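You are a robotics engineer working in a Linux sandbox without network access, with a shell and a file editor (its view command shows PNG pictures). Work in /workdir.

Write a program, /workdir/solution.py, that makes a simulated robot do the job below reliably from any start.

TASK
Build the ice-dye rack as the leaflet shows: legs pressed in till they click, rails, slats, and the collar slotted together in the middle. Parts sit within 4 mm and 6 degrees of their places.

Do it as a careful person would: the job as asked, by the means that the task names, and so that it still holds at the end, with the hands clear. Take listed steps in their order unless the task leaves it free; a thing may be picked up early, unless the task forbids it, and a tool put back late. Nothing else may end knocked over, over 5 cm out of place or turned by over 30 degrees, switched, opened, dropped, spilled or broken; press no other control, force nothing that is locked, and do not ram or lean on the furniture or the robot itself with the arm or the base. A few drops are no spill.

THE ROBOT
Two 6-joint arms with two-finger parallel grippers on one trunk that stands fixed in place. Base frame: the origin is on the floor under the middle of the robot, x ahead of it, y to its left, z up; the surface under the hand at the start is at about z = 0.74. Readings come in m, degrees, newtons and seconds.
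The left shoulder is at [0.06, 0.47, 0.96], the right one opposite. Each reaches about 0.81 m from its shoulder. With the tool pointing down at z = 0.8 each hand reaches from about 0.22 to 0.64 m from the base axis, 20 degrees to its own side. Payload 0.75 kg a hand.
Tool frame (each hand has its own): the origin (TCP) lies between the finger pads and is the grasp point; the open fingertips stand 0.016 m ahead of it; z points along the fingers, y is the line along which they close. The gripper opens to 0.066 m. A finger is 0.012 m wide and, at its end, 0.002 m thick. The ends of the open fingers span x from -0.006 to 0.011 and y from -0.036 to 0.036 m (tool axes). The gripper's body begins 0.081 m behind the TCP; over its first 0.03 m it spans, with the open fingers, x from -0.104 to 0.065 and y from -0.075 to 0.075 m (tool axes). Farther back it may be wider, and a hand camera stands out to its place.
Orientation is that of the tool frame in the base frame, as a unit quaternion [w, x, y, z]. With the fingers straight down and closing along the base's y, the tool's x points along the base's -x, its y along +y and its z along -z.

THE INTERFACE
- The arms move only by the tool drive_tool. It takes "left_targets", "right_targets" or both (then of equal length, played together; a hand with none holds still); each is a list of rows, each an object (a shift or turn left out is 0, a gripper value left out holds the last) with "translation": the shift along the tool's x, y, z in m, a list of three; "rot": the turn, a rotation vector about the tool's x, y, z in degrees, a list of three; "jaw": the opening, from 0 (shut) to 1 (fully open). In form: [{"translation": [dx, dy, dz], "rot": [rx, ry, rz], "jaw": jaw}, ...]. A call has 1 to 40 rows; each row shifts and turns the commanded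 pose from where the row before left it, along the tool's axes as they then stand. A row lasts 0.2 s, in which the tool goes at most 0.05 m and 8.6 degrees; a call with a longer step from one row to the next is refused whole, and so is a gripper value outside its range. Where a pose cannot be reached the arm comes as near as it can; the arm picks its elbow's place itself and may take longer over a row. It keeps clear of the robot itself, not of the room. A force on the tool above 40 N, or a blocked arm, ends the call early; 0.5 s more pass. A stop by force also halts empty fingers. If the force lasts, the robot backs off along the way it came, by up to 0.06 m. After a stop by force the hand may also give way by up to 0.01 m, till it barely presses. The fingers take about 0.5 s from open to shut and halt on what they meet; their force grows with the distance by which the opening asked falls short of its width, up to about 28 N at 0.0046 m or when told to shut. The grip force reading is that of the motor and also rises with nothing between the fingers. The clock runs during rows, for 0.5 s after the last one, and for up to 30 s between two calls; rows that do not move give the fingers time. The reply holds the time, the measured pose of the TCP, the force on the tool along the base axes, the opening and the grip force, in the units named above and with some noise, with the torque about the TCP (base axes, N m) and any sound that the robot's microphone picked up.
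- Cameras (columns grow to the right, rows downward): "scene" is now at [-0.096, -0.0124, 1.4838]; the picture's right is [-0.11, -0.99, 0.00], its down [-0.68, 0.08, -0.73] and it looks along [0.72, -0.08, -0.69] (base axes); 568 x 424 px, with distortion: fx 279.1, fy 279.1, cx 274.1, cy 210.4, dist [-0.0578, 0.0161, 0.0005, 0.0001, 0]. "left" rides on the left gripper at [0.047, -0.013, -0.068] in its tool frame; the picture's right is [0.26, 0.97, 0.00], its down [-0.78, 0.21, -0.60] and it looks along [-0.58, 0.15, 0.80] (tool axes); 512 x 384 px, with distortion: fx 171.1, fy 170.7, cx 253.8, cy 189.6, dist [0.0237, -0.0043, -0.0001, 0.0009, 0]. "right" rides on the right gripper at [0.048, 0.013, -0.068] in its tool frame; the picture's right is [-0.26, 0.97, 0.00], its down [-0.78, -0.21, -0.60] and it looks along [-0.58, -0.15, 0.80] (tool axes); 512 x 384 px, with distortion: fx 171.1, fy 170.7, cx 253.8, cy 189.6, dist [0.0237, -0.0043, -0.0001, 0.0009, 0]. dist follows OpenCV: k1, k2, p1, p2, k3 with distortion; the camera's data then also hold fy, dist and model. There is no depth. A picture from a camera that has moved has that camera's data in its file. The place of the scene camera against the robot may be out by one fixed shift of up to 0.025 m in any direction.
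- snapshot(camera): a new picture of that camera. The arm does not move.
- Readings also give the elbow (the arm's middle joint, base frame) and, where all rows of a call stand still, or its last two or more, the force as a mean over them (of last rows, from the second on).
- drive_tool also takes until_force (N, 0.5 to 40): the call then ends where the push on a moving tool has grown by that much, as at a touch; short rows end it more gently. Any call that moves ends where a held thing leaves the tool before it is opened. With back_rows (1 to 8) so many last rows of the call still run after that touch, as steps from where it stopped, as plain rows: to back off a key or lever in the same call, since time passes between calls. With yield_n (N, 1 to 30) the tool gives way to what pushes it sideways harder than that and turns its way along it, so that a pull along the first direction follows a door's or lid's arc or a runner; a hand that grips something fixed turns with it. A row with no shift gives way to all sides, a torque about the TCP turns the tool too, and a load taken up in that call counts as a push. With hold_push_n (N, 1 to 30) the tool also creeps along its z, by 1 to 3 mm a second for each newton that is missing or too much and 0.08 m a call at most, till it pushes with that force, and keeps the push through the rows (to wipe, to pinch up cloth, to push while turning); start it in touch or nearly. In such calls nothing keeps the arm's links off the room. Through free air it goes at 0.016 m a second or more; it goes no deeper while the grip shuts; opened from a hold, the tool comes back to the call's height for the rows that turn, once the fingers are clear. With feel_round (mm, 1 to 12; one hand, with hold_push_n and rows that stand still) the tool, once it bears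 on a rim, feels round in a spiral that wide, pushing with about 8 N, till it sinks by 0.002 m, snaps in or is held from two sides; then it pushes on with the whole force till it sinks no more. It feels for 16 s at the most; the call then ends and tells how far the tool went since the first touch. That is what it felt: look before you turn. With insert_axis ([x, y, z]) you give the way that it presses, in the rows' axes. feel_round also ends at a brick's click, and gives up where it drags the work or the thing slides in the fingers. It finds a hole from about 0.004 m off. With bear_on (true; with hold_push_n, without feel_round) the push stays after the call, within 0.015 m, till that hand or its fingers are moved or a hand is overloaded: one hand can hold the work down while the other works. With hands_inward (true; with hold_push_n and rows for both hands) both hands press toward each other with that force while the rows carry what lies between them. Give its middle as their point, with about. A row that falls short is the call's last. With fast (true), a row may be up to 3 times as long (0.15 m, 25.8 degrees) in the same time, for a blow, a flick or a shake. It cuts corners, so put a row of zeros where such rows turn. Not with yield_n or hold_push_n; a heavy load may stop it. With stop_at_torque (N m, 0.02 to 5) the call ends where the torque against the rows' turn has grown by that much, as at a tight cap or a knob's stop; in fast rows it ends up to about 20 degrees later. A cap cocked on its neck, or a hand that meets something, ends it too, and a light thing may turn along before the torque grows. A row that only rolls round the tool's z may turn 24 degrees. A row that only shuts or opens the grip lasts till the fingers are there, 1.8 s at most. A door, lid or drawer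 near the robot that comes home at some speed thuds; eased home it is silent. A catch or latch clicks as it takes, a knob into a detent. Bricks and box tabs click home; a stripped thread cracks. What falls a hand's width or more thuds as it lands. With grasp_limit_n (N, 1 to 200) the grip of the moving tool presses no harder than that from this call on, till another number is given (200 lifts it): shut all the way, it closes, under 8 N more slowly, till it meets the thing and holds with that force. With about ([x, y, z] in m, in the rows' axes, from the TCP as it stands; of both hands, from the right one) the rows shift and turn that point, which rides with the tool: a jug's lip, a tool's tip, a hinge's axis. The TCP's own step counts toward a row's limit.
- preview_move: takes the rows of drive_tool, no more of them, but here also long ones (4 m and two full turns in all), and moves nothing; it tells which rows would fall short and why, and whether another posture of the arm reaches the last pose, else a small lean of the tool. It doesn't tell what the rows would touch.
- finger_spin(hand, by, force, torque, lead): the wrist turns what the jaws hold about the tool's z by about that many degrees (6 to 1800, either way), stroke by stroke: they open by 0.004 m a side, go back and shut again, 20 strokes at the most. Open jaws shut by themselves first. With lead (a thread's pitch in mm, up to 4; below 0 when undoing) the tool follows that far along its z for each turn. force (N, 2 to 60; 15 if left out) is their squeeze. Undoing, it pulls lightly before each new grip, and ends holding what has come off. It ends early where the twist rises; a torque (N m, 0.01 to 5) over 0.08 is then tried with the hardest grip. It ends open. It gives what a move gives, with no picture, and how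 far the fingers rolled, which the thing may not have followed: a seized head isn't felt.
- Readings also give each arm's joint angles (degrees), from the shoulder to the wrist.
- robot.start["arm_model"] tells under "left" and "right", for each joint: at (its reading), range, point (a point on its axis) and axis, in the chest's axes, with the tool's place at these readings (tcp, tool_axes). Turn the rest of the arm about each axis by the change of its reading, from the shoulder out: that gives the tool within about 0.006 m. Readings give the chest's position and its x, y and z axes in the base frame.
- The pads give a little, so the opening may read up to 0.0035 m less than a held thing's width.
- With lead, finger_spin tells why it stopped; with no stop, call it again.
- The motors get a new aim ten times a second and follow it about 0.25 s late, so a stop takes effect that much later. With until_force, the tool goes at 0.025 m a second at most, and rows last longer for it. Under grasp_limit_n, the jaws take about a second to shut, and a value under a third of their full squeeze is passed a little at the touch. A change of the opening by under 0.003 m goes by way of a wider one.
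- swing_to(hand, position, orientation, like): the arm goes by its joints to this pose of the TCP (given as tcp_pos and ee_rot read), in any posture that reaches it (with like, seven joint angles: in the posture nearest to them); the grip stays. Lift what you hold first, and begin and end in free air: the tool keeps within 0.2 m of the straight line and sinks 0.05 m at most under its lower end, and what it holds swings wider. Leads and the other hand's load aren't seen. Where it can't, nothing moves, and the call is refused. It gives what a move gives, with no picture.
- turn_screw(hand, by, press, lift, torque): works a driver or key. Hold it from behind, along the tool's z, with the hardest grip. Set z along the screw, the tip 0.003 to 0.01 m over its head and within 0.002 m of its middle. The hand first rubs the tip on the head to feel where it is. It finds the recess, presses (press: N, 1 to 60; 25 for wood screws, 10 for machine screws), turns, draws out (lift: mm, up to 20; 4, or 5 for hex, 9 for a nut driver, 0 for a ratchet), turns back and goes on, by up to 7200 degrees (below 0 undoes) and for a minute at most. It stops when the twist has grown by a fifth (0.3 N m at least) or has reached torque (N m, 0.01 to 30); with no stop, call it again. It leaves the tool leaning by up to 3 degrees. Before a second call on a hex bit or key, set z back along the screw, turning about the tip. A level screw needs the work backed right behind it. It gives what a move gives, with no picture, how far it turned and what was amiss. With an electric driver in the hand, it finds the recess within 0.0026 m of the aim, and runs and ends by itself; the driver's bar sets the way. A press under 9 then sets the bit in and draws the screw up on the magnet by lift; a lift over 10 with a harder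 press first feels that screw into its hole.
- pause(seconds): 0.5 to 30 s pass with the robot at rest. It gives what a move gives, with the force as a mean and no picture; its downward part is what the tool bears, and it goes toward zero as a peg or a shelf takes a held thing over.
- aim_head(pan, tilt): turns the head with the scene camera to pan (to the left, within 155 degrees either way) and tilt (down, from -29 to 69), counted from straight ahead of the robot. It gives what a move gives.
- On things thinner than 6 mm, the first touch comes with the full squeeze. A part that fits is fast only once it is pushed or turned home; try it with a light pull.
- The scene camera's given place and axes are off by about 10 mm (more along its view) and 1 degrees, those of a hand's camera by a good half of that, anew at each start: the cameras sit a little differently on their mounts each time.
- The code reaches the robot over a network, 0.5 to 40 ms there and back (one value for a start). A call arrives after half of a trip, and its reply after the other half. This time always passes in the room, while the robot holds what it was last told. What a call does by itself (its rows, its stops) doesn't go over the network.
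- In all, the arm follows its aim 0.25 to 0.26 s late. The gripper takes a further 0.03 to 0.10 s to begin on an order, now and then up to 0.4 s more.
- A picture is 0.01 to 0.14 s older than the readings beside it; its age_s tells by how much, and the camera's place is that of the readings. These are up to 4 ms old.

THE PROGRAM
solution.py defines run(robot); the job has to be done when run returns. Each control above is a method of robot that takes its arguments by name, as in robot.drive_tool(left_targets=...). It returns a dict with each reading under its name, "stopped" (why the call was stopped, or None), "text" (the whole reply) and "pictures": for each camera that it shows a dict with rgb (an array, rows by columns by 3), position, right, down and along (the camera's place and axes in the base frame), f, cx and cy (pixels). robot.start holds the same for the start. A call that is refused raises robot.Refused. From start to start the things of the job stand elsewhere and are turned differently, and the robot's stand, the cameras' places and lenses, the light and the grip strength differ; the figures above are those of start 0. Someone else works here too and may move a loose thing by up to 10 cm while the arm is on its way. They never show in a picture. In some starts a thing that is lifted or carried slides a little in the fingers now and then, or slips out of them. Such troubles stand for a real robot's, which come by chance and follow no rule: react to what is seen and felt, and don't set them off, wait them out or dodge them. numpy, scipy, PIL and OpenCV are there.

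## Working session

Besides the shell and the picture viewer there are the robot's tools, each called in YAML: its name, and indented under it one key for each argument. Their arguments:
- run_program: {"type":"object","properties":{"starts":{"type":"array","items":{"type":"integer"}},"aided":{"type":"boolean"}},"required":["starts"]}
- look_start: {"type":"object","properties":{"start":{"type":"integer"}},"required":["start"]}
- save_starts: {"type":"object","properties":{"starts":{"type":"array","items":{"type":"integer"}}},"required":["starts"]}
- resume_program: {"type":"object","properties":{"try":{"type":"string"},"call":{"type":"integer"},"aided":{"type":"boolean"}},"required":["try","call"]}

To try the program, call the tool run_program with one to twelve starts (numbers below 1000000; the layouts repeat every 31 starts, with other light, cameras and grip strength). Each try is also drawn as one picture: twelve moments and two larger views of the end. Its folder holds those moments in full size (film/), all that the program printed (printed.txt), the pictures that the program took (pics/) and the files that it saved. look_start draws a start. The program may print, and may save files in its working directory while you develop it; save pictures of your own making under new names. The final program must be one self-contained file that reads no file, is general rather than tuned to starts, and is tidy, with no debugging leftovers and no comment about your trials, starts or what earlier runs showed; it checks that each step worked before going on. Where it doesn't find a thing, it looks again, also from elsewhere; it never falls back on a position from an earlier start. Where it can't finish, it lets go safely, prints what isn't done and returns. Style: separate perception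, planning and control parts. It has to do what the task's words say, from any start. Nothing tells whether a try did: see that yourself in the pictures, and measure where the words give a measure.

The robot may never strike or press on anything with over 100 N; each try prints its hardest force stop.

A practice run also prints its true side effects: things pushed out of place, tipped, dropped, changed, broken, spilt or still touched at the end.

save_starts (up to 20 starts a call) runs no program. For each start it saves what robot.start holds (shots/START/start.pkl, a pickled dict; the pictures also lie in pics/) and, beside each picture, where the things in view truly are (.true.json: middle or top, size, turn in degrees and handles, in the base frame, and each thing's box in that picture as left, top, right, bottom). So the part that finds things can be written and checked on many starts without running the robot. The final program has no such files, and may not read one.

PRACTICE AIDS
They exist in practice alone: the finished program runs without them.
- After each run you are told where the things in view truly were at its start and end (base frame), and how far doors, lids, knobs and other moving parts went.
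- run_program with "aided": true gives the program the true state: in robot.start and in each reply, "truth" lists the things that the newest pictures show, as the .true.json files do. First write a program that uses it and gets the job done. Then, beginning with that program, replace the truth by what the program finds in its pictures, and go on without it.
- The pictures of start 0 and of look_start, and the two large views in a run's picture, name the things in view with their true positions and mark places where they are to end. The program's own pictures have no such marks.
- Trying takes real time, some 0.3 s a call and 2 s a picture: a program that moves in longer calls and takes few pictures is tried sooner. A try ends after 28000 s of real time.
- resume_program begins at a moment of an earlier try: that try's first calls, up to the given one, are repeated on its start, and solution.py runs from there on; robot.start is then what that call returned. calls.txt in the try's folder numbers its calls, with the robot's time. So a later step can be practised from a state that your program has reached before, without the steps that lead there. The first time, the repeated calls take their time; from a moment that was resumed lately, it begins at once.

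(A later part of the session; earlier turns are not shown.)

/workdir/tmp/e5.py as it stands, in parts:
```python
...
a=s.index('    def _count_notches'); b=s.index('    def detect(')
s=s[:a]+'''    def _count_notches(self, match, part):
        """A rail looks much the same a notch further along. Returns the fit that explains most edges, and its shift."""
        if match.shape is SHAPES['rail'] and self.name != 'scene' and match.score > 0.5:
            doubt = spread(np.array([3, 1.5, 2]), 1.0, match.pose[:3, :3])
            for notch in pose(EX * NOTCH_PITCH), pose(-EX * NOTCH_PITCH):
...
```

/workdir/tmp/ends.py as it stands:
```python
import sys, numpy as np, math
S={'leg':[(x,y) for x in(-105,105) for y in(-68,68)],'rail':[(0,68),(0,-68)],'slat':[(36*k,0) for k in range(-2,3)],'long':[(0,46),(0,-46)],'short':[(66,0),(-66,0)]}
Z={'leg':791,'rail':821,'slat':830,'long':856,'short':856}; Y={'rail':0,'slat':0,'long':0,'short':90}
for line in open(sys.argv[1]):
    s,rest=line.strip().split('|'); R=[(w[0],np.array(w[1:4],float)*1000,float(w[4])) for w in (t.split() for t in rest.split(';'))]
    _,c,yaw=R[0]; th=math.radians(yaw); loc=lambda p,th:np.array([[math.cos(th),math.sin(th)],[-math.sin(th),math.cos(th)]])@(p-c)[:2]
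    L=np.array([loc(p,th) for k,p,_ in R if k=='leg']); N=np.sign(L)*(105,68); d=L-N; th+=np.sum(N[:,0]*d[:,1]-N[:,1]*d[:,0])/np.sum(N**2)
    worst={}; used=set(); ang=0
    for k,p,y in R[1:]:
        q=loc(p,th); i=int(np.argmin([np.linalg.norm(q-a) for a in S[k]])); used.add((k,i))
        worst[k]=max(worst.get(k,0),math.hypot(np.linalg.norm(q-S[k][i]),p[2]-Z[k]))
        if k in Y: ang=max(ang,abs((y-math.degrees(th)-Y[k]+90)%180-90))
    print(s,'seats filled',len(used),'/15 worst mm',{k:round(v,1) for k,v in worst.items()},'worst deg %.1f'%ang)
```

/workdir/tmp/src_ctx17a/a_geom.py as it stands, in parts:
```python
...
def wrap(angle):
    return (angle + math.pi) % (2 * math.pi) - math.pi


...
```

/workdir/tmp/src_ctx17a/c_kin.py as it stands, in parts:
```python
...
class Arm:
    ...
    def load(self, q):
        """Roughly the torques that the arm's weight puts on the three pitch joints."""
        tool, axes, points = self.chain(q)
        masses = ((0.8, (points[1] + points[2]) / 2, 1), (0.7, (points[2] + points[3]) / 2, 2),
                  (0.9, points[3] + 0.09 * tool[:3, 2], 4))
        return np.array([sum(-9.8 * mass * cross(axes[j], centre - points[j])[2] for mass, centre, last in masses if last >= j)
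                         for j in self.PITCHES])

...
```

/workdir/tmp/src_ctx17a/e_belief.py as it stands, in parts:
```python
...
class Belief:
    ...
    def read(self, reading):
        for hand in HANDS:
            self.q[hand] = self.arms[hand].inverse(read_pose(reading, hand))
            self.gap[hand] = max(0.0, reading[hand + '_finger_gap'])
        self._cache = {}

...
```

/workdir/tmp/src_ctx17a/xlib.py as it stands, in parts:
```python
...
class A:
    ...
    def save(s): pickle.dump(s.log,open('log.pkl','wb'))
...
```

```bash
cd /workdir && ls -d runs/*/looks | tr '\n' ' '; cat > tmp/s1.py <<'EOF'
exec(open('/workdir/tmp/off.py').read())
def panframe(truth):
    pan=[t for t in truth if t['name']=='drip pan']
    if not pan: return None
    c=np.array(pan[0]['centre']); th=math.radians(pan[0]['yaw'])
    loc=lambda p,th:np.array([[math.cos(th),math.sin(th)],[-math.sin(th),math.cos(th)]])@(np.array(p)-c)[:2]*1000
    L=np.array([loc(t['centre'],th) for t in truth if t['name']=='rack leg' and abs(t['centre'][2]-.791)<.002])
    if len(L):
        N=np.sign(L)*(105,68); d=L-N; th+=np.sum(N[:,0]*d[:,1]-N[:,1]*d[:,0])/np.sum(N**2)
    return c,th,loc
for run in sys.argv[1:]:
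    files=sorted(glob.glob(f'{run}/looks/[0-9]*.pkl')); hist=collections.defaultdict(list)
    for f in files:
        st,camera,data,idx,search,truth=pickle.load(open(f,'rb'))
        if not truth or not (pf:=panframe(truth)): continue
        c,th,loc=pf; parts=st[2]
        sign=1 if abs(wrap(math.atan2(parts[1]['local'][1,0],parts[1]['local'][0,0])-th))<1.5 else -1
        nw=sum(1 for p in parts if p['seat'] and 'wall' in p['kind'])
        for p in parts:
            if p['kind']=='slat' and p['seat']:
                k=round(p['seat']['T'][0,3]/0.036)
                for t in truth:
                    if t['name']=='rack slat' and abs(t['centre'][2]-.83)<.002:
                        q=loc(t['centre'],th)*sign
                        if abs(q[0]-36*k)<5: hist[k].append((int(f[-7:-4]),nw,q[1],p['local'][1,3]*1000))
    out=[]
    for k,h in sorted(hist.items()):
        h=np.array(h); a=h[h[:,1]==0]; e=h[h[:,1]==4]
        if len(a)>2 and len(e): out.append('%d: T %.1f>%.1f>%.1f B %.1f>%.1f>%.1f'%(k,a[1:4,2].mean(),a[-3:,2].mean(),e[-3:,2].mean(),a[1,3],a[-1,3],e[-1,3]))
    print(run[5:],' | '.join(out))
EOF
timeout 500 python3 tmp/s1.py $(ls -d runs/04[4-9]*/looks runs/050*/looks runs/040*/looks runs/041*/looks 2>/dev/null| sed 's#/looks##')
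```

```text
runs/012_start1/looks runs/012_start3/looks runs/012_start4/looks runs/012_start7/looks runs/014_start10/looks runs/014_start12/looks runs/014_start14/looks runs/014_start9/looks runs/015_start10/looks runs/015_start12/looks runs/015_start14/looks runs/015_start9/looks runs/017_start35/looks runs/017_start40/looks runs/017_start41/looks runs/017_start43/looks runs/018_start35/looks runs/018_start39/looks runs/018_start43/looks runs/018_start44/looks runs/021_start31/looks runs/021_start33/looks runs/021_start42/looks runs/021_start50/looks runs/022_start63/looks runs/022_start65/looks runs/022_start67/looks runs/022_start82/looks runs/022_start87/looks runs/022_start88/looks runs/022_start90/looks runs/022_start92/looks runs/023_start100/looks runs/023_start101/looks runs/023_start102/looks runs/023_start103/looks runs/023_start105/looks runs/023_start106/looks runs/023_start107/looks runs/023_start108/looks runs/023_start113/looks runs/023_start97/looks runs/023_start98/looks runs/023_start99/looks runs/024_start129/looks runs/024_start132/looks runs/024_start138/looks runs/024_start139/looks runs/024_start140/looks runs/024_start141/looks runs/024_start142/looks runs/024_start145/looks runs/024_start146/looks runs/024_start147/looks runs/029_start147/looks runs/029_start155/looks runs/029_start157/looks runs/029_start166/looks runs/029_start167/looks runs/029_start173/looks runs/029_start178/looks runs/029_start179/looks runs/029_start182/looks runs/029_start184/looks runs/031_start142/looks runs/031_start187/looks runs/031_start189/looks runs/031_start190/looks runs/031_start192/looks runs/031_start193/looks runs/031_start195/looks runs/031_start196/looks runs/031_start199/looks runs/031_start205/looks runs/034_start142/looks runs/034_start225/looks runs/034_start231/looks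 runs/034_start233/looks runs/034_start237/looks runs/034_start239/looks runs/034_start242/looks runs/034_start243/looks runs/034_start245/looks runs/034_start247/looks runs/035_start713/looks runs/035_start715/looks runs/035_start718/looks runs/035_start724/looks runs/035_start725/looks runs/035_start728/looks runs/035_start730/looks runs/035_start734/looks runs/035_start736/looks runs/035_start737/looks runs/036_start744/looks runs/036_start747/looks runs/036_start750/looks runs/036_start753/looks runs/036_start756/looks runs/036_start760/looks runs/036_start764/looks runs/036_start770/looks runs/037_start753/looks runs/037_start756/looks runs/037_start764/looks runs/037_start771/looks runs/037_start775/looks runs/037_start779/looks runs/037_start783/looks runs/037_start790/looks runs/038_start801/looks runs/038_start804/looks runs/038_start806/looks runs/038_start808/looks runs/038_start811/looks runs/038_start814/looks runs/038_start817/looks runs/038_start819/looks runs/038_start825/looks runs/038_start826/looks runs/044_start1091/looks runs/045_start1091/looks runs/046_start1120/looks runs/046_start1122/looks runs/046_start1126/looks runs/046_start1136/looks runs/046_start1137/looks runs/046_start1141/looks runs/047_start1116/looks runs/047_start1129/looks runs/047_start1131/looks runs/047_start1137/looks runs/047_start1143/looks runs/047_start1145/looks runs/048_start1126/looks runs/048_start1137/looks runs/048_start1143/looks runs/049_start1130/looks runs/049_start1137/looks runs/050_start1130/looks Traceback (most recent call last):
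  File "/workdir/tmp/s1.py", line 17, in <module>
    sign=1 if abs(wrap(math.atan2(parts[1]['local'][1,0],parts[1]['local'][0,0])-th))<1.5 else -1
                                  ~~~~~~~~~~~~~~~~~^^^^^
TypeError: 'NoneType' object is not subscriptable
```

```bash
cd /workdir && sed -i "s/        c,th,loc=pf; parts=st\[2\]/        c,th,loc=pf; parts=st[2]\n        if parts[1]['local'] is None: continue/" tmp/s1.py && timeout 560 python3 tmp/s1.py $(ls -d runs/03[5-8]*/looks runs/04[4-9]*/looks runs/050*/looks 2>/dev/null| sed 's#/looks##') > tmp/s1.out; python3 - <<'EOF'
import re,numpy as np
R=[]
for l in open('/workdir/tmp/s1.out'):
    for m in re.finditer(r'(-?\d): T (\S+)>(\S+)>(\S+) B (\S+)>(\S+)>(\S+)',l):
        R.append((l.split()[0],)+tuple(map(float,m.groups())))
A=np.array([r[1:] for r in R]); print(len(A))
def st(n,x): print(n,'rms %.2f p90 %.1f max %.1f'%(np.sqrt((x**2).mean()),np.percentile(abs(x),90),abs(x).max()))
st('T first',A[:,1]); st('T before walls',A[:,2]); st('T end',A[:,3]); st('moved by walls',A[:,3]-A[:,2]); st('B-T first',A[:,4]-A[:,1]); st('B-T before walls',A[:,5]-A[:,2]); st('B-T end',A[:,6]-A[:,3]); st('B before walls',A[:,5])
for r in sorted(R,key=lambda r:-abs(r[4]))[:14]: print(r)
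EOF
```

```text
215
T first rms 3.57 p90 2.5 max 25.0
T before walls rms 1.03 p90 1.8 max 3.0
T end rms 1.09 p90 2.0 max 3.1
moved by walls rms 0.40 p90 1.0 max 1.2
B-T first rms 2.91 p90 1.6 max 25.9
B-T before walls rms 0.56 p90 0.8 max 2.7
B-T end rms 0.51 p90 0.8 max 1.4
B before walls rms 0.93 p90 1.5 max 2.9
('038_start826', 1.0, -2.0, -2.0, -3.1, -1.3, -2.3, -2.5)
('046_start1122', -2.0, -0.1, -2.1, -3.1, 0.1, -2.3, -2.3)
('035_start728', 0.0, -3.0, -3.0, -3.0, -0.9, -2.2, -2.4)
('037_start753', 1.0, 2.9, 2.9, 2.9, 2.7, 2.2, 2.6)
('035_start718', 2.0, -1.6, -1.6, -2.6, -0.7, -1.6, -1.9)
('035_start737', 1.0, -2.6, -2.6, -2.5, -2.4, -2.2, -2.0)
('046_start1126', -1.0, -2.5, -2.5, -2.5, -2.0, -2.3, -2.1)
('048_start1126', -2.0, -2.5, -2.4, -2.4, -1.7, -2.5, -2.6)
('048_start1126', 1.0, -2.4, -2.4, -2.4, -0.7, -1.8, -2.1)
('035_start718', -1.0, -2.3, -2.3, -2.3, -1.3, -2.0, -2.2)
('047_start1131', 2.0, -2.8, 2.1, 2.2, -2.8, 1.5, 1.7)
('035_start713', -2.0, -2.0, -2.0, -2.0, -0.3, -0.7, -1.1)
('035_start713', 0.0, -2.0, -2.0, -2.0, -1.2, -1.2, -1.0)
('035_start736', 0.0, -1.0, -1.0, -2.0, -0.2, -1.3, -1.3)
```

run_program:
  starts: [1241,1242,1244,1245,1248,1249,1251,1252,1254,1255]

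```text
start 1241: the program ran to its end; ended at 757 s after 719 calls; force stops 0; side effects: none; picture: runs/052_start1241/film.png
truly, at the start (base frame, m): drip pan middle [0.528, -0.135, 0.761], turned -90.0 degrees; notched rail middle [0.359, 0.106, 0.76], turned -106.0 degrees; notched rail middle [0.422, 0.14, 0.76], turned -90.0 degrees; rack slat middle [0.557, 0.235, 0.761], turned -90.0 degrees; rack slat middle [0.557, 0.19, 0.761], turned -90.0 degrees; rack slat middle [0.557, 0.145, 0.761], turned -90.0 degrees; rack slat middle [0.557, 0.1, 0.761], turned -90.0 degrees; rack slat middle [0.557, 0.055, 0.761], turned -90.0 degrees; long collar wall middle [0.468, -0.397, 0.769], turned -8.0 degrees; short collar wall middle [0.652, -0.437, 0.769], turned 162.0 degrees; long collar wall middle [0.35, -0.3, 0.769], turned 88.0 degrees; short collar wall middle [0.521, -0.527, 0.769], turned 174.0 degrees; rack leg middle [0.381, -0.232, 0.781], turned -170.0 degrees; rack leg middle [0.656, -0.174, 0.781], turned -127.0 degrees; rack leg middle [0.617, -0.532, 0.781], turned -179.0 degrees; rack leg middle [0.41, -0.354, 0.781], turned 42.0 degrees
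truly, at the end (base frame, m): drip pan middle [0.462, -0.142, 0.761], turned -92.0 degrees; notched rail middle [0.531, -0.143, 0.821], turned -92.0 degrees; notched rail middle [0.395, -0.14, 0.821], turned -92.0 degrees; rack slat middle [0.465, -0.069, 0.83], turned -91.0 degrees; rack slat middle [0.463, -0.105, 0.83], turned 89.0 degrees; rack slat middle [0.462, -0.142, 0.83], turned 89.0 degrees; rack slat middle [0.46, -0.177, 0.83], turned 89.0 degrees; rack slat middle [0.459, -0.213, 0.83], turned 89.0 degrees; long collar wall middle [0.508, -0.144, 0.856], turned 89.0 degrees; short collar wall middle [0.461, -0.208, 0.856], turned 178.0 degrees; long collar wall middle [0.416, -0.141, 0.856], turned 89.0 degrees; short collar wall middle [0.464, -0.076, 0.856], turned -2.0 degrees; rack leg middle [0.533, -0.039, 0.791], turned -82.0 degrees; rack leg middle [0.391, -0.245, 0.791], turned -170.0 degrees; rack leg middle [0.527, -0.248, 0.791], turned -155.0 degrees; rack leg middle [0.397, -0.035, 0.791], turned -34.0 degrees
The rack is built.

start 1242: the program ran to its end; ended at 662 s after 621 calls; force stops 0; side effects: none; picture: runs/052_start1242/film.png
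truly, at the start (base frame, m): drip pan middle [0.469, 0.048, 0.761], turned 179.0 degrees; notched rail middle [0.36, 0.32, 0.76], turned -85.0 degrees; notched rail middle [0.422, 0.34, 0.76], turned -90.0 degrees; rack slat middle [0.439, 0.49, 0.746], turned -86.0 degrees; rack slat middle [0.585, 0.413, 0.759], turned 120.0 degrees; rack slat middle [0.319, 0.303, 0.746], turned -179.0 degrees; rack slat middle [0.571, 0.321, 0.761], turned -81.0 degrees; rack slat middle [0.557, 0.255, 0.761], turned -90.0 degrees; long collar wall middle [0.357, -0.296, 0.769], turned 109.0 degrees; short collar wall middle [0.533, -0.392, 0.765], turned 77.0 degrees; long collar wall middle [0.387, -0.164, 0.769], turned 15.0 degrees; short collar wall middle [0.567, -0.3, 0.769], turned -180.0 degrees; rack leg middle [0.409, -0.102, 0.781], turned 159.0 degrees; rack leg middle [0.664, -0.068, 0.781], turned 9.0 degrees; rack leg middle [0.709, -0.245, 0.749], turned 87.0 degrees; rack leg middle [0.567, -0.198, 0.781], turned 167.0 degrees
truly, at the end (base frame, m): drip pan middle [0.469, 0.051, 0.761], turned 178.0 degrees; notched rail middle [0.471, 0.118, 0.821], turned -2.0 degrees; notched rail middle [0.467, -0.017, 0.821], turned 178.0 degrees; rack slat middle [0.433, 0.051, 0.83], turned 178.0 degrees; rack slat middle [0.541, 0.049, 0.83], turned -2.0 degrees; rack slat middle [0.469, 0.051, 0.83], turned -2.0 degrees; rack slat middle [0.397, 0.053, 0.83], turned 178.0 degrees; rack slat middle [0.505, 0.05, 0.83], turned 178.0 degrees; long collar wall middle [0.47, 0.096, 0.856], turned -2.0 degrees; short collar wall middle [0.403, 0.052, 0.856], turned 88.0 degrees; long collar wall middle [0.467, 0.004, 0.856], turned 178.0 degrees; short collar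 wall middle [0.534, 0.047, 0.856], turned -92.0 degrees; rack leg middle [0.362, -0.014, 0.791], turned -173.0 degrees; rack leg middle [0.572, -0.02, 0.791], turned 55.0 degrees; rack leg middle [0.366, 0.122, 0.791], turned -120.0 degrees; bandana middle [0.686, -0.41, 0.765], its own corners [[0.665, -0.43, 0.741], [0.592, -0.357, 0.747], [0.672, -0.459, 0.765], [0.808, -0.416, 0.741]], 17% lying open
The rack is built.

start 1244: the program ran to its end; ended at 654 s after 608 calls; force stops 0; side effects: none; picture: runs/052_start1244/film.png
truly, at the start (base frame, m): drip pan middle [0.551, -0.012, 0.761], turned -87.0 degrees; notched rail middle [0.367, 0.29, 0.76], turned -90.0 degrees; notched rail middle [0.422, 0.29, 0.76], turned -90.0 degrees; rack slat middle [0.557, 0.385, 0.761], turned -90.0 degrees; rack slat middle [0.557, 0.34, 0.761], turned -90.0 degrees; rack slat middle [0.557, 0.295, 0.761], turned -90.0 degrees; rack slat middle [0.557, 0.25, 0.761], turned -90.0 degrees; rack slat middle [0.557, 0.205, 0.761], turned -90.0 degrees; long collar wall middle [0.328, -0.308, 0.769], turned -78.0 degrees; short collar wall middle [0.56, -0.348, 0.769], turned 163.0 degrees; long collar wall middle [0.443, -0.26, 0.769], turned -90.0 degrees; short collar wall middle [0.412, -0.359, 0.769], turned 90.0 degrees; rack leg middle [0.38, -0.362, 0.781], turned 159.0 degrees; rack leg middle [0.405, -0.086, 0.781], turned 180.0 degrees; rack leg middle [0.562, -0.404, 0.772], turned -37.0 degrees; rack leg middle [0.49, -0.297, 0.781], turned 61.0 degrees
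truly, at the end (base frame, m): drip pan middle [0.437, 0.01, 0.761], turned -88.0 degrees; notched rail middle [0.369, 0.007, 0.821], turned -88.0 degrees; notched rail middle [0.505, 0.013, 0.821], turned -88.0 degrees; rack slat middle [0.433, 0.046, 0.83], turned -88.0 degrees; rack slat middle [0.437, -0.026, 0.83], turned -88.0 degrees; rack slat middle [0.436, 0.01, 0.83], turned -88.0 degrees; rack slat middle [0.434, 0.082, 0.83], turned -88.0 degrees; rack slat middle [0.438, -0.062, 0.83], turned -88.0 degrees; long collar wall middle [0.391, 0.01, 0.856], turned 92.0 degrees; short collar wall middle [0.439, -0.055, 0.856], turned -178.0 degrees; long collar wall middle [0.483, 0.012, 0.856], turned 92.0 degrees; short collar wall middle [0.435, 0.076, 0.856], turned 2.0 degrees; rack leg middle [0.373, -0.097, 0.791], turned -157.0 degrees; rack leg middle [0.5, 0.118, 0.791], turned -58.0 degrees; rack leg middle [0.365, 0.113, 0.791], turned -35.0 degrees; rack leg middle [0.509, -0.092, 0.791], turned 123.0 degrees
The rack is built.

start 1245: the program ran to its end; ended at 672 s after 603 calls; force stops 0; side effects: none; picture: runs/052_start1245/film.png
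truly, at the start (base frame, m): drip pan middle [0.464, -0.046, 0.761], turned -101.0 degrees; notched rail middle [0.302, 0.307, 0.76], turned -76.0 degrees; notched rail middle [0.372, 0.24, 0.76], turned -90.0 degrees; rack slat middle [0.44, 0.416, 0.752], turned 158.0 degrees; rack slat middle [0.507, 0.29, 0.761], turned -90.0 degrees; rack slat middle [0.507, 0.245, 0.761], turned -90.0 degrees; rack slat middle [0.507, 0.2, 0.761], turned -90.0 degrees; rack slat middle [0.507, 0.155, 0.761], turned -90.0 degrees; long collar wall middle [0.317, -0.092, 0.769], turned 93.0 degrees; short collar wall middle [0.312, -0.323, 0.769], turned 68.0 degrees; long collar wall middle [0.388, -0.361, 0.769], turned 79.0 degrees; short collar wall middle [0.498, -0.39, 0.769], turned -117.0 degrees; rack leg middle [0.616, -0.137, 0.781], turned -48.0 degrees; rack leg middle [0.281, -0.055, 0.781], turned -91.0 degrees; rack leg middle [0.658, -0.344, 0.749], turned 91.0 degrees; rack leg middle [0.454, -0.262, 0.781], turned 19.0 degrees
truly, at the end (base frame, m): drip pan middle [0.462, -0.048, 0.761], turned -101.0 degrees; notched rail middle [0.528, -0.061, 0.821], turned 79.0 degrees; notched rail middle [0.395, -0.036, 0.821], turned 79.0 degrees; rack slat middle [0.448, -0.119, 0.83], turned -101.0 degrees; rack slat middle [0.476, 0.022, 0.83], turned 79.0 degrees; rack slat middle [0.471, -0.014, 0.83], turned -101.0 degrees; rack slat middle [0.463, -0.049, 0.83], turned -101.0 degrees; rack slat middle [0.457, -0.084, 0.83], turned -101.0 degrees; long collar wall middle [0.417, -0.039, 0.856], turned -102.0 degrees; short collar wall middle [0.448, -0.113, 0.856], turned 169.0 degrees; long collar wall middle [0.507, -0.058, 0.856], turned -102.0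 degrees; short collar wall middle [0.477, 0.016, 0.856], turned -11.0 degrees; rack leg middle [0.416, 0.068, 0.791], turned -15.0 degrees; rack leg middle [0.508, -0.165, 0.791], turned -62.0 degrees; rack leg middle [0.374, -0.138, 0.791], turned 45.0 degrees; rack leg middle [0.549, 0.041, 0.791], turned 143.0 degrees
The rack is built.

start 1248: the program ran to its end; ended at 661 s after 614 calls; force stops 0; side effects: none; picture: runs/052_start1248/film.png
truly, at the start (base frame, m): drip pan middle [0.477, -0.035, 0.761], turned -90.0 degrees; notched rail middle [0.341, 0.303, 0.76], turned -95.0 degrees; notched rail middle [0.303, -0.029, 0.76], turned 76.0 degrees; rack slat middle [0.573, 0.345, 0.761], turned 91.0 degrees; rack slat middle [0.507, 0.29, 0.761], turned -90.0 degrees; rack slat middle [0.507, 0.245, 0.761], turned -90.0 degrees; rack slat middle [0.507, 0.2, 0.761], turned -90.0 degrees; rack slat middle [0.361, 0.151, 0.758], turned 83.0 degrees; long collar wall middle [0.265, -0.292, 0.76], turned -88.0 degrees; short collar wall middle [0.652, -0.278, 0.766], turned -167.0 degrees; long collar wall middle [0.379, -0.295, 0.769], turned -67.0 degrees; short collar wall middle [0.45, -0.462, 0.767], turned 69.0 degrees; rack leg middle [0.299, -0.398, 0.781], turned 160.0 degrees; rack leg middle [0.61, -0.215, 0.781], turned -160.0 degrees; rack leg middle [0.611, -0.391, 0.781], turned -116.0 degrees; rack leg middle [0.5, -0.481, 0.749], turned -1.0 degrees
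truly, at the end (base frame, m): drip pan middle [0.38, -0.03, 0.761], turned -92.0 degrees; notched rail middle [0.313, -0.027, 0.821], turned -92.0 degrees; notched rail middle [0.449, -0.032, 0.821], turned -92.0 degrees; rack slat middle [0.381, -0.029, 0.83], turned 88.0 degrees; rack slat middle [0.38, -0.066, 0.83], turned 88.0 degrees; rack slat middle [0.382, 0.006, 0.83], turned -92.0 degrees; rack slat middle [0.384, 0.042, 0.83], turned -92.0 degrees; rack slat middle [0.378, -0.101, 0.83], turned 88.0 degrees; long collar wall middle [0.335, -0.028, 0.856], turned -92.0 degrees; short collar wall middle [0.378, -0.095, 0.856], turned 178.0 degrees; long collar wall middle [0.427, -0.031, 0.856], turned -92.0 degrees; short collar wall middle [0.384, 0.036, 0.856], turned 178.0 degrees; rack leg middle [0.308, -0.133, 0.791], turned -172.0 degrees; rack leg middle [0.452, 0.072, 0.791], turned -163.0 degrees; rack leg middle [0.316, 0.077, 0.791], turned -74.0 degrees; rack leg middle [0.444, -0.138, 0.791], turned -115.0 degrees
A slat does not seem to sit well; doing it over.
The rack is built.

start 1249: the program ran to its end; ended at 841 s after 789 calls; force stops 0; side effects: none; picture: runs/052_start1249/film.png
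truly, at the start (base frame, m): drip pan middle [0.477, -0.135, 0.761], turned -90.0 degrees; notched rail middle [0.328, 0.04, 0.76], turned 93.0 degrees; notched rail middle [0.372, 0.14, 0.76], turned -90.0 degrees; rack slat middle [0.507, 0.235, 0.761], turned -90.0 degrees; rack slat middle [0.507, 0.19, 0.761], turned -90.0 degrees; rack slat middle [0.507, 0.145, 0.761], turned -90.0 degrees; rack slat middle [0.507, 0.1, 0.761], turned -90.0 degrees; rack slat middle [0.507, 0.055, 0.761], turned -90.0 degrees; long collar wall middle [0.315, -0.407, 0.769], turned -104.0 degrees; short collar wall middle [0.517, -0.44, 0.769], turned -180.0 degrees; long collar wall middle [0.392, -0.41, 0.769], turned -90.0 degrees; short collar wall middle [0.474, -0.536, 0.769], turned 118.0 degrees; rack leg middle [0.617, -0.233, 0.781], turned 8.0 degrees; rack leg middle [0.328, -0.127, 0.781], turned -133.0 degrees; rack leg middle [0.604, -0.281, 0.781], turned 9.0 degrees; rack leg middle [0.298, -0.213, 0.781], turned 113.0 degrees
truly, at the end (base frame, m): drip pan middle [0.477, -0.135, 0.761], turned -90.0 degrees; notched rail middle [0.546, -0.135, 0.821], turned 90.0 degrees; notched rail middle [0.41, -0.135, 0.821], turned -90.0 degrees; rack slat middle [0.479, -0.063, 0.83], turned -90.0 degrees; rack slat middle [0.476, -0.135, 0.83], turned 90.0 degrees; rack slat middle [0.478, -0.171, 0.83], turned -90.0 degrees; rack slat middle [0.479, -0.207, 0.83], turned 90.0 degrees; rack slat middle [0.476, -0.099, 0.83], turned 90.0 degrees; long collar wall middle [0.523, -0.135, 0.856], turned 91.0 degrees; short collar wall middle [0.479, -0.2, 0.856], turned 179.0 degrees; long collar wall middle [0.431, -0.134, 0.856], turned -89.0 degrees; short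 collar wall middle [0.476, -0.069, 0.856], turned 179.0 degrees; rack leg middle [0.546, -0.031, 0.791], turned 67.0 degrees; rack leg middle [0.409, -0.24, 0.791], turned -148.0 degrees; rack leg middle [0.41, -0.03, 0.791], turned 39.0 degrees; rack leg middle [0.545, -0.241, 0.791], turned 98.0 degrees
A rail has slipped out of the fingers; looking for it.
A slat does not seem to sit well; doing it over.
The rack is built.

start 1251: the program ran to its end; ended at 800 s after 747 calls; force stops 0; side effects: none; picture: runs/052_start1251/film.png
truly, at the start (base frame, m): drip pan middle [0.478, -0.035, 0.761], turned -90.0 degrees; notched rail middle [0.317, 0.24, 0.76], turned -90.0 degrees; notched rail middle [0.372, 0.24, 0.76], turned -90.0 degrees; rack slat middle [0.507, 0.335, 0.761], turned -90.0 degrees; rack slat middle [0.507, 0.29, 0.761], turned -90.0 degrees; rack slat middle [0.609, 0.26, 0.757], turned 91.0 degrees; rack slat middle [0.507, 0.2, 0.761], turned -90.0 degrees; rack slat middle [0.285, 0.217, 0.755], turned 179.0 degrees; long collar wall middle [0.288, -0.299, 0.769], turned -99.0 degrees; short collar wall middle [0.657, -0.34, 0.745], turned -97.0 degrees; long collar wall middle [0.393, -0.31, 0.769], turned -90.0 degrees; short collar wall middle [0.518, -0.4, 0.769], turned -180.0 degrees; rack leg middle [0.618, -0.13, 0.781], turned -104.0 degrees; rack leg middle [0.544, -0.369, 0.781], turned -88.0 degrees; rack leg middle [0.326, -0.067, 0.781], turned 68.0 degrees; rack leg middle [0.514, -0.311, 0.781], turned 1.0 degrees
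truly, at the end (base frame, m): drip pan middle [0.376, -0.041, 0.761], turned -86.0 degrees; notched rail middle [0.309, -0.046, 0.821], turned 94.0 degrees; notched rail middle [0.444, -0.036, 0.821], turned 94.0 degrees; rack slat middle [0.372, 0.03, 0.83], turned -86.0 degrees; rack slat middle [0.375, -0.006, 0.83], turned -86.0 degrees; rack slat middle [0.377, -0.041, 0.83], turned 94.0 degrees; rack slat middle [0.38, -0.077, 0.83], turned -86.0 degrees; rack slat middle [0.382, -0.113, 0.83], turned -86.0 degrees; long collar wall middle [0.33, -0.044, 0.856], turned -86.0 degrees; short collar wall middle [0.381, -0.106, 0.856], turned -176.0 degrees; long collar wall middle [0.422, -0.037, 0.856], turned -86.0 degrees; short collar wall middle [0.371, 0.025, 0.856], turned 4.0 degrees; rack leg middle [0.436, 0.069, 0.791], turned -85.0 degrees; rack leg middle [0.316, -0.151, 0.791], turned -129.0 degrees; rack leg middle [0.451, -0.141, 0.791], turned -18.0 degrees; rack leg middle [0.3, 0.059, 0.791], turned 50.0 degrees
A slat has slipped out of the fingers; looking for it.
The rack is built.

start 1252: the program ran to its end; ended at 665 s after 624 calls; force stops 0; side effects: none; picture: runs/052_start1252/film.png
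truly, at the start (base frame, m): drip pan middle [0.527, -0.035, 0.761], turned -90.0 degrees; notched rail middle [0.367, 0.24, 0.76], turned -90.0 degrees; notched rail middle [0.425, 0.387, 0.759], turned 89.0 degrees; rack slat middle [0.557, 0.335, 0.761], turned -90.0 degrees; rack slat middle [0.557, 0.29, 0.761], turned -90.0 degrees; rack slat middle [0.557, 0.245, 0.761], turned -90.0 degrees; rack slat middle [0.557, 0.2, 0.761], turned -90.0 degrees; rack slat middle [0.557, 0.155, 0.761], turned -90.0 degrees; long collar wall middle [0.347, -0.363, 0.769], turned -98.0 degrees; short collar wall middle [0.383, -0.106, 0.769], turned 72.0 degrees; long collar wall middle [0.447, -0.28, 0.769], turned 99.0 degrees; short collar wall middle [0.466, -0.492, 0.76], turned 20.0 degrees; rack leg middle [0.567, -0.208, 0.781], turned 90.0 degrees; rack leg middle [0.498, -0.273, 0.781], turned 101.0 degrees; rack leg middle [0.643, -0.281, 0.781], turned -55.0 degrees; rack leg middle [0.666, -0.19, 0.781], turned 77.0 degrees
truly, at the end (base frame, m): drip pan middle [0.433, -0.037, 0.761], turned -91.0 degrees; notched rail middle [0.365, -0.037, 0.821], turned 89.0 degrees; notched rail middle [0.501, -0.038, 0.821], turned -91.0 degrees; rack slat middle [0.433, -0.002, 0.83], turned -91.0 degrees; rack slat middle [0.433, 0.034, 0.83], turned -91.0 degrees; rack slat middle [0.433, -0.038, 0.83], turned -90.0 degrees; rack slat middle [0.432, -0.073, 0.83], turned -90.0 degrees; rack slat middle [0.43, -0.11, 0.83], turned 90.0 degrees; long collar wall middle [0.387, -0.037, 0.856], turned -91.0 degrees; short collar wall middle [0.431, -0.103, 0.856], turned -1.0 degrees; long collar wall middle [0.479, -0.038, 0.856], turned 89.0 degrees; short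 collar wall middle [0.434, 0.028, 0.856], turned 179.0 degrees; rack leg middle [0.366, 0.069, 0.791], turned 119.0 degrees; rack leg middle [0.363, -0.141, 0.791], turned 129.0 degrees; rack leg middle [0.502, 0.067, 0.791], turned 48.0 degrees; rack leg middle [0.499, -0.143, 0.791], turned 46.0 degrees
A slat does not seem to sit well; doing it over.
The rack is built.

start 1254: the program ran to its end; ended at 600 s after 564 calls; force stops 0; side effects: none; picture: runs/052_start1254/film.png
truly, at the start (base frame, m): drip pan middle [0.408, -0.061, 0.761], turned 167.0 degrees; notched rail middle [0.303, 0.337, 0.76], turned -105.0 degrees; notched rail middle [0.372, 0.24, 0.76], turned -90.0 degrees; rack slat middle [0.507, 0.335, 0.761], turned -90.0 degrees; rack slat middle [0.521, 0.288, 0.761], turned -82.0 degrees; rack slat middle [0.507, 0.245, 0.761], turned -90.0 degrees; rack slat middle [0.507, 0.2, 0.761], turned -90.0 degrees; rack slat middle [0.49, 0.144, 0.758], turned 109.0 degrees; long collar wall middle [0.434, -0.468, 0.767], turned 126.0 degrees; short collar wall middle [0.429, -0.33, 0.769], turned 0.0 degrees; long collar wall middle [0.482, -0.365, 0.769], turned 0.0 degrees; short collar wall middle [0.596, -0.19, 0.769], turned -84.0 degrees; rack leg middle [0.538, -0.426, 0.781], turned 121.0 degrees; rack leg middle [0.3, -0.247, 0.781], turned -5.0 degrees; rack leg middle [0.582, -0.329, 0.781], turned -134.0 degrees; rack leg middle [0.387, -0.258, 0.781], turned -81.0 degrees
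truly, at the end (base frame, m): drip pan middle [0.405, -0.064, 0.761], turned 167.0 degrees; notched rail middle [0.391, -0.131, 0.821], turned 167.0 degrees; notched rail middle [0.42, 0.003, 0.821], turned -13.0 degrees; rack slat middle [0.44, -0.073, 0.83], turned 168.0 degrees; rack slat middle [0.335, -0.048, 0.83], turned 167.0 degrees; rack slat middle [0.37, -0.058, 0.83], turned 168.0 degrees; rack slat middle [0.475, -0.081, 0.83], turned 168.0 degrees; rack slat middle [0.405, -0.064, 0.83], turned -12.0 degrees; long collar wall middle [0.416, -0.02, 0.856], turned -14.0 degrees; short collar wall middle [0.341, -0.048, 0.856], turned 77.0 degrees; long collar wall middle [0.395, -0.109, 0.856], turned -14.0 degrees; short collar wall middle [0.469, -0.08, 0.856], turned -103.0 degrees; rack leg middle [0.522, -0.021, 0.791], turned -147.0 degrees; rack leg middle [0.492, -0.153, 0.791], turned -18.0 degrees; rack leg middle [0.317, 0.025, 0.791], turned -103.0 degrees; rack leg middle [0.287, -0.107, 0.791], turned -49.0 degrees
The rack is built.

start 1255: the program ran to its end; ended at 675 s after 629 calls; force stops 0; side effects: none; picture: runs/052_start1255/film.png
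truly, at the start (base frame, m): drip pan middle [0.527, -0.085, 0.761], turned -90.0 degrees; notched rail middle [0.367, 0.19, 0.76], turned -90.0 degrees; notched rail middle [0.422, 0.19, 0.76], turned -90.0 degrees; rack slat middle [0.557, 0.285, 0.761], turned -90.0 degrees; rack slat middle [0.557, 0.252, 0.761], turned -91.0 degrees; rack slat middle [0.557, 0.195, 0.761], turned -90.0 degrees; rack slat middle [0.67, 0.148, 0.756], turned -88.0 degrees; rack slat middle [0.33, 0.134, 0.755], turned 180.0 degrees; long collar wall middle [0.401, -0.414, 0.769], turned -90.0 degrees; short collar wall middle [0.567, -0.39, 0.769], turned -180.0 degrees; long collar wall middle [0.436, -0.463, 0.769], turned -83.0 degrees; short collar wall middle [0.661, -0.323, 0.769], turned -84.0 degrees; rack leg middle [0.311, -0.396, 0.772], turned -87.0 degrees; rack leg middle [0.504, -0.491, 0.781], turned 41.0 degrees; rack leg middle [0.365, -0.207, 0.781], turned 12.0 degrees; rack leg middle [0.489, -0.35, 0.781], turned -128.0 degrees
truly, at the end (base frame, m): drip pan middle [0.425, -0.103, 0.761], turned -90.0 degrees; notched rail middle [0.494, -0.103, 0.821], turned -90.0 degrees; notched rail middle [0.358, -0.104, 0.821], turned 90.0 degrees; rack slat middle [0.426, -0.032, 0.83], turned -90.0 degrees; rack slat middle [0.425, -0.068, 0.83], turned -90.0 degrees; rack slat middle [0.426, -0.103, 0.83], turned 90.0 degrees; rack slat middle [0.425, -0.139, 0.83], turned 90.0 degrees; rack slat middle [0.426, -0.175, 0.83], turned 90.0 degrees; long collar wall middle [0.379, -0.103, 0.856], turned -90.0 degrees; short collar wall middle [0.425, -0.038, 0.856], turned 180.0 degrees; long collar wall middle [0.471, -0.103, 0.856], turned -90.0 degrees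; short collar wall middle [0.426, -0.169, 0.856], turned 180.0 degrees; rack leg middle [0.357, -0.208, 0.791], turned -73.0 degrees; rack leg middle [0.358, 0.002, 0.791], turned 41.0 degrees; rack leg middle [0.494, 0.002, 0.791], turned 71.0 degrees; rack leg middle [0.493, -0.208, 0.791], turned -156.0 degrees
The rack is built.
```

```bash
cd /workdir && cmp solution.py tmp/final_050.py && echo "solution.py = tidy build" && cat > tmp/ends052.txt <<'EOF'
1241|pan .462 -.142 .761 -92;rail .531 -.143 .821 -92;rail .395 -.14 .821 -92;slat .465 -.069 .83 -91;slat .463 -.105 .83 89;slat .462 -.142 .83 89;slat .46 -.177 .83 89;slat .459 -.213 .83 89;long .508 -.144 .856 89;short .461 -.208 .856 178;long .416 -.141 .856 89;short .464 -.076 .856 -2;leg .533 -.039 .791 0;leg .391 -.245 .791 0;leg .527 -.248 .791 0;leg .397 -.035 .791 0
1242|pan .469 .051 .761 178;rail .471 .118 .821 -2;rail .467 -.017 .821 178;slat .433 .051 .83 178;slat .541 .049 .83 -2;slat .469 .051 .83 -2;slat .397 .053 .83 178;slat .505 .05 .83 178;long .47 .096 .856 -2;short .403 .052 .856 88;long .467 .004 .856 178;short .534 .047 .856 -92;leg .362 -.014 .791 0;leg .572 -.02 .791 0;leg .366 .122 .791 0
1244|pan .437 .01 .761 -88;rail .369 .007 .821 -88;rail .505 .013 .821 -88;slat .433 .046 .83 -88;slat .437 -.026 .83 -88;slat .436 .01 .83 -88;slat .434 .082 .83 -88;slat .438 -.062 .83 -88;long .391 .01 .856 92;short .439 -.055 .856 -178;long .483 .012 .856 92;short .435 .076 .856 2;leg .373 -.097 .791 0;leg .5 .118 .791 0;leg .365 .113 .791 0;leg .509 -.092 .791 0
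1245|pan .462 -.048 .761 -101;rail .528 -.061 .821 79;rail .395 -.036 .821 79;slat .448 -.119 .83 -101;slat .476 .022 .83 79;slat .471 -.014 .83 -101;slat .463 -.049 .83 -101;slat .457 -.084 .83 -101;long .417 -.039 .856 -102;short .448 -.113 .856 169;long .507 -.058 .856 -102;short .477 .016 .856 -11;leg .416 .068 .791 0;leg .508 -.165 .791 0;leg .374 -.138 .791 0;leg .549 .041 .791 0
1248|pan .38 -.03 .761 -92;rail .313 -.027 .821 -92;rail .449 -.032 .821 -92;slat .381 -.029 .83 88;slat .38 -.066 .83 88;slat .382 .006 .83 -92;slat .384 .042 .83 -92;slat .378 -.101 .83 88;long .335 -.028 .856 -92;short .378 -.095 .856 178;long .427 -.031 .856 -92;short .384 .036 .856 178;leg .308 -.133 .791 0;leg .452 .072 .791 0;leg .316 .077 .791 0;leg .444 -.138 .791 0
1249|pan .477 -.135 .761 -90;rail .546 -.135 .821 90;rail .41 -.135 .821 -90;slat .479 -.063 .83 -90;slat .476 -.135 .83 90;slat .478 -.171 .83 -90;slat .479 -.207 .83 90;slat .476 -.099 .83 90;long .523 -.135 .856 91;short .479 -.2 .856 179;long .431 -.134 .856 -89;short .476 -.069 .856 179;leg .546 -.031 .791 0;leg .409 -.24 .791 0;leg .41 -.03 .791 0;leg .545 -.241 .791 0
1251|pan .376 -.041 .761 -86;rail .309 -.046 .821 94;rail .444 -.036 .821 94;slat .372 .03 .83 -86;slat .375 -.006 .83 -86;slat .377 -.041 .83 94;slat .38 -.077 .83 -86;slat .382 -.113 .83 -86;long .33 -.044 .856 -86;short .381 -.106 .856 -176;long .422 -.037 .856 -86;short .371 .025 .856 4;leg .436 .069 .791 0;leg .316 -.151 .791 0;leg .451 -.141 .791 0;leg .3 .059 .791 0
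1252|pan .433 -.037 .761 -91;rail .365 -.037 .821 89;rail .501 -.038 .821 -91;slat .433 -.002 .83 -91;slat .433 .034 .83 -91;slat .433 -.038 .83 -90;slat .432 -.073 .83 -90;slat .43 -.11 .83 90;long .387 -.037 .856 -91;short .431 -.103 .856 -1;long .479 -.038 .856 89;short .434 .028 .856 179;leg .366 .069 .791 0;leg .363 -.141 .791 0;leg .502 .067 .791 0;leg .499 -.143 .791 0
1254|pan .405 -.064 .761 167;rail .391 -.131 .821 167;rail .42 .003 .821 -13;slat .44 -.073 .83 168;slat .335 -.048 .83 167;slat .37 -.058 .83 168;slat .475 -.081 .83 168;slat .405 -.064 .83 -12;long .416 -.02 .856 -14;short .341 -.048 .856 77;long .395 -.109 .856 -14;short .469 -.08 .856 -103;leg .522 -.021 .791 0;leg .492 -.153 .791 0;leg .317 .025 .791 0;leg .287 -.107 .791 0
1255|pan .425 -.103 .761 -90;rail .494 -.103 .821 -90;rail .358 -.104 .821 90;slat .426 -.032 .83 -90;slat .425 -.068 .83 -90;slat .426 -.103 .83 90;slat .425 -.139 .83 90;slat .426 -.175 .83 90;long .379 -.103 .856 -90;short .425 -.038 .856 180;long .471 -.103 .856 -90;short .426 -.169 .856 180;leg .357 -.208 .791 0;leg .358 .002 .791 0;leg .494 .002 .791 0;leg .493 -.208 .791 0
EOF
python3 tmp/ends.py tmp/ends052.txt; grep -n -i -E "open\(|pickle|truth|debug|start [0-9]|trial|TODO" solution.py | head; wc -l solution.py; head -30 solution.py
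python3 - <<'EOF'
from PIL import Image
import glob
ims=[]
for r in ('051_start1209','052_start1242'):
    f=sorted(glob.glob(f'/workdir/runs/{r}/film/*.png'))
    ims+=[Image.open(f[i]).convert('RGB') for i in (5,11)]
w,h=ims[0].size; box=(int(w*.25),int(h*.15),int(w*.75),int(h*.72))
cs=[im.crop(box).resize((512,436),Image.LANCZOS) for im in ims]
o=Image.new('RGB',(1024,872))
for i,c in enumerate(cs): o.paste(c,(512*(i%2),436*(i//2)))
o.save('/workdir/tmp/a.png')
EOF
```

```text
solution.py = tidy build
1241 seats filled 15 /15 worst mm {'rail': 1.4, 'slat': 1.4, 'long': 0.7, 'short': 0.8, 'leg': 0.9} worst deg 0.6
1242 seats filled 14 /15 worst mm {'rail': 1.0, 'slat': 1.0, 'long': 1.2, 'short': 2.3, 'leg': 0.1} worst deg 0.3
1244 seats filled 15 /15 worst mm {'rail': 0.3, 'slat': 2.6, 'long': 1.8, 'short': 1.1, 'leg': 0.9} worst deg 0.3
1245 seats filled 15 /15 worst mm {'rail': 1.5, 'slat': 2.3, 'long': 0.9, 'short': 2.1, 'leg': 0.8} worst deg 0.6
1248 seats filled 15 /15 worst mm {'rail': 1.2, 'slat': 1.4, 'long': 1.3, 'short': 1.5, 'leg': 0.6} worst deg 0.2
1249 seats filled 15 /15 worst mm {'rail': 1.1, 'slat': 2.4, 'long': 0.7, 'short': 2.6, 'leg': 0.9} worst deg 1.3
1251 seats filled 15 /15 worst mm {'rail': 0.8, 'slat': 1.9, 'long': 0.6, 'short': 0.8, 'leg': 0.6} worst deg 0.2
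1252 seats filled 15 /15 worst mm {'rail': 1.0, 'slat': 2.2, 'long': 0.7, 'short': 1.0, 'leg': 0.5} worst deg 0.8
1254 seats filled 15 /15 worst mm {'rail': 1.2, 'slat': 1.9, 'long': 1.3, 'short': 1.5, 'leg': 0.7} worst deg 1.3
1255 seats filled 15 /15 worst mm {'rail': 1.6, 'slat': 1.3, 'long': 0.2, 'short': 1.2, 'leg': 0.7} worst deg 0.2
748:        """Per sample, how well the picture shows its edge at the pixels uv (any number of trials)."""
768:def best_overlay(edge_sets, motions, root, rng, trials=1500):
782:    draws = rng.normal(size=(int(trials * min(1, size[0] * size[1] / 30 + 0.15)), len(size))) * 1.3
2932 solution.py
"""Builds the ice-dye rack: legs into the pan, rails, slats, and the slotted collar.

Sections: geometry and part models, arm kinematics, perception, planning, control, the job.
Lengths are in metres, angles in radians, poses are 4x4 matrices.
"""
import collections
import contextlib
import copy
import functools
import itertools
import math
import re

import cv2
import numpy as np
from scipy.spatial import ConvexHull
from scipy.spatial.transform import Rotation

cv2.setNumThreads(1)

# ======================================================================================
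# Geometry
# ======================================================================================
MM = 0.001
DEG = math.pi / 180
EX, EY, EZ = np.eye(3)


def unit(v):
    v = np.asarray(v, float)
```

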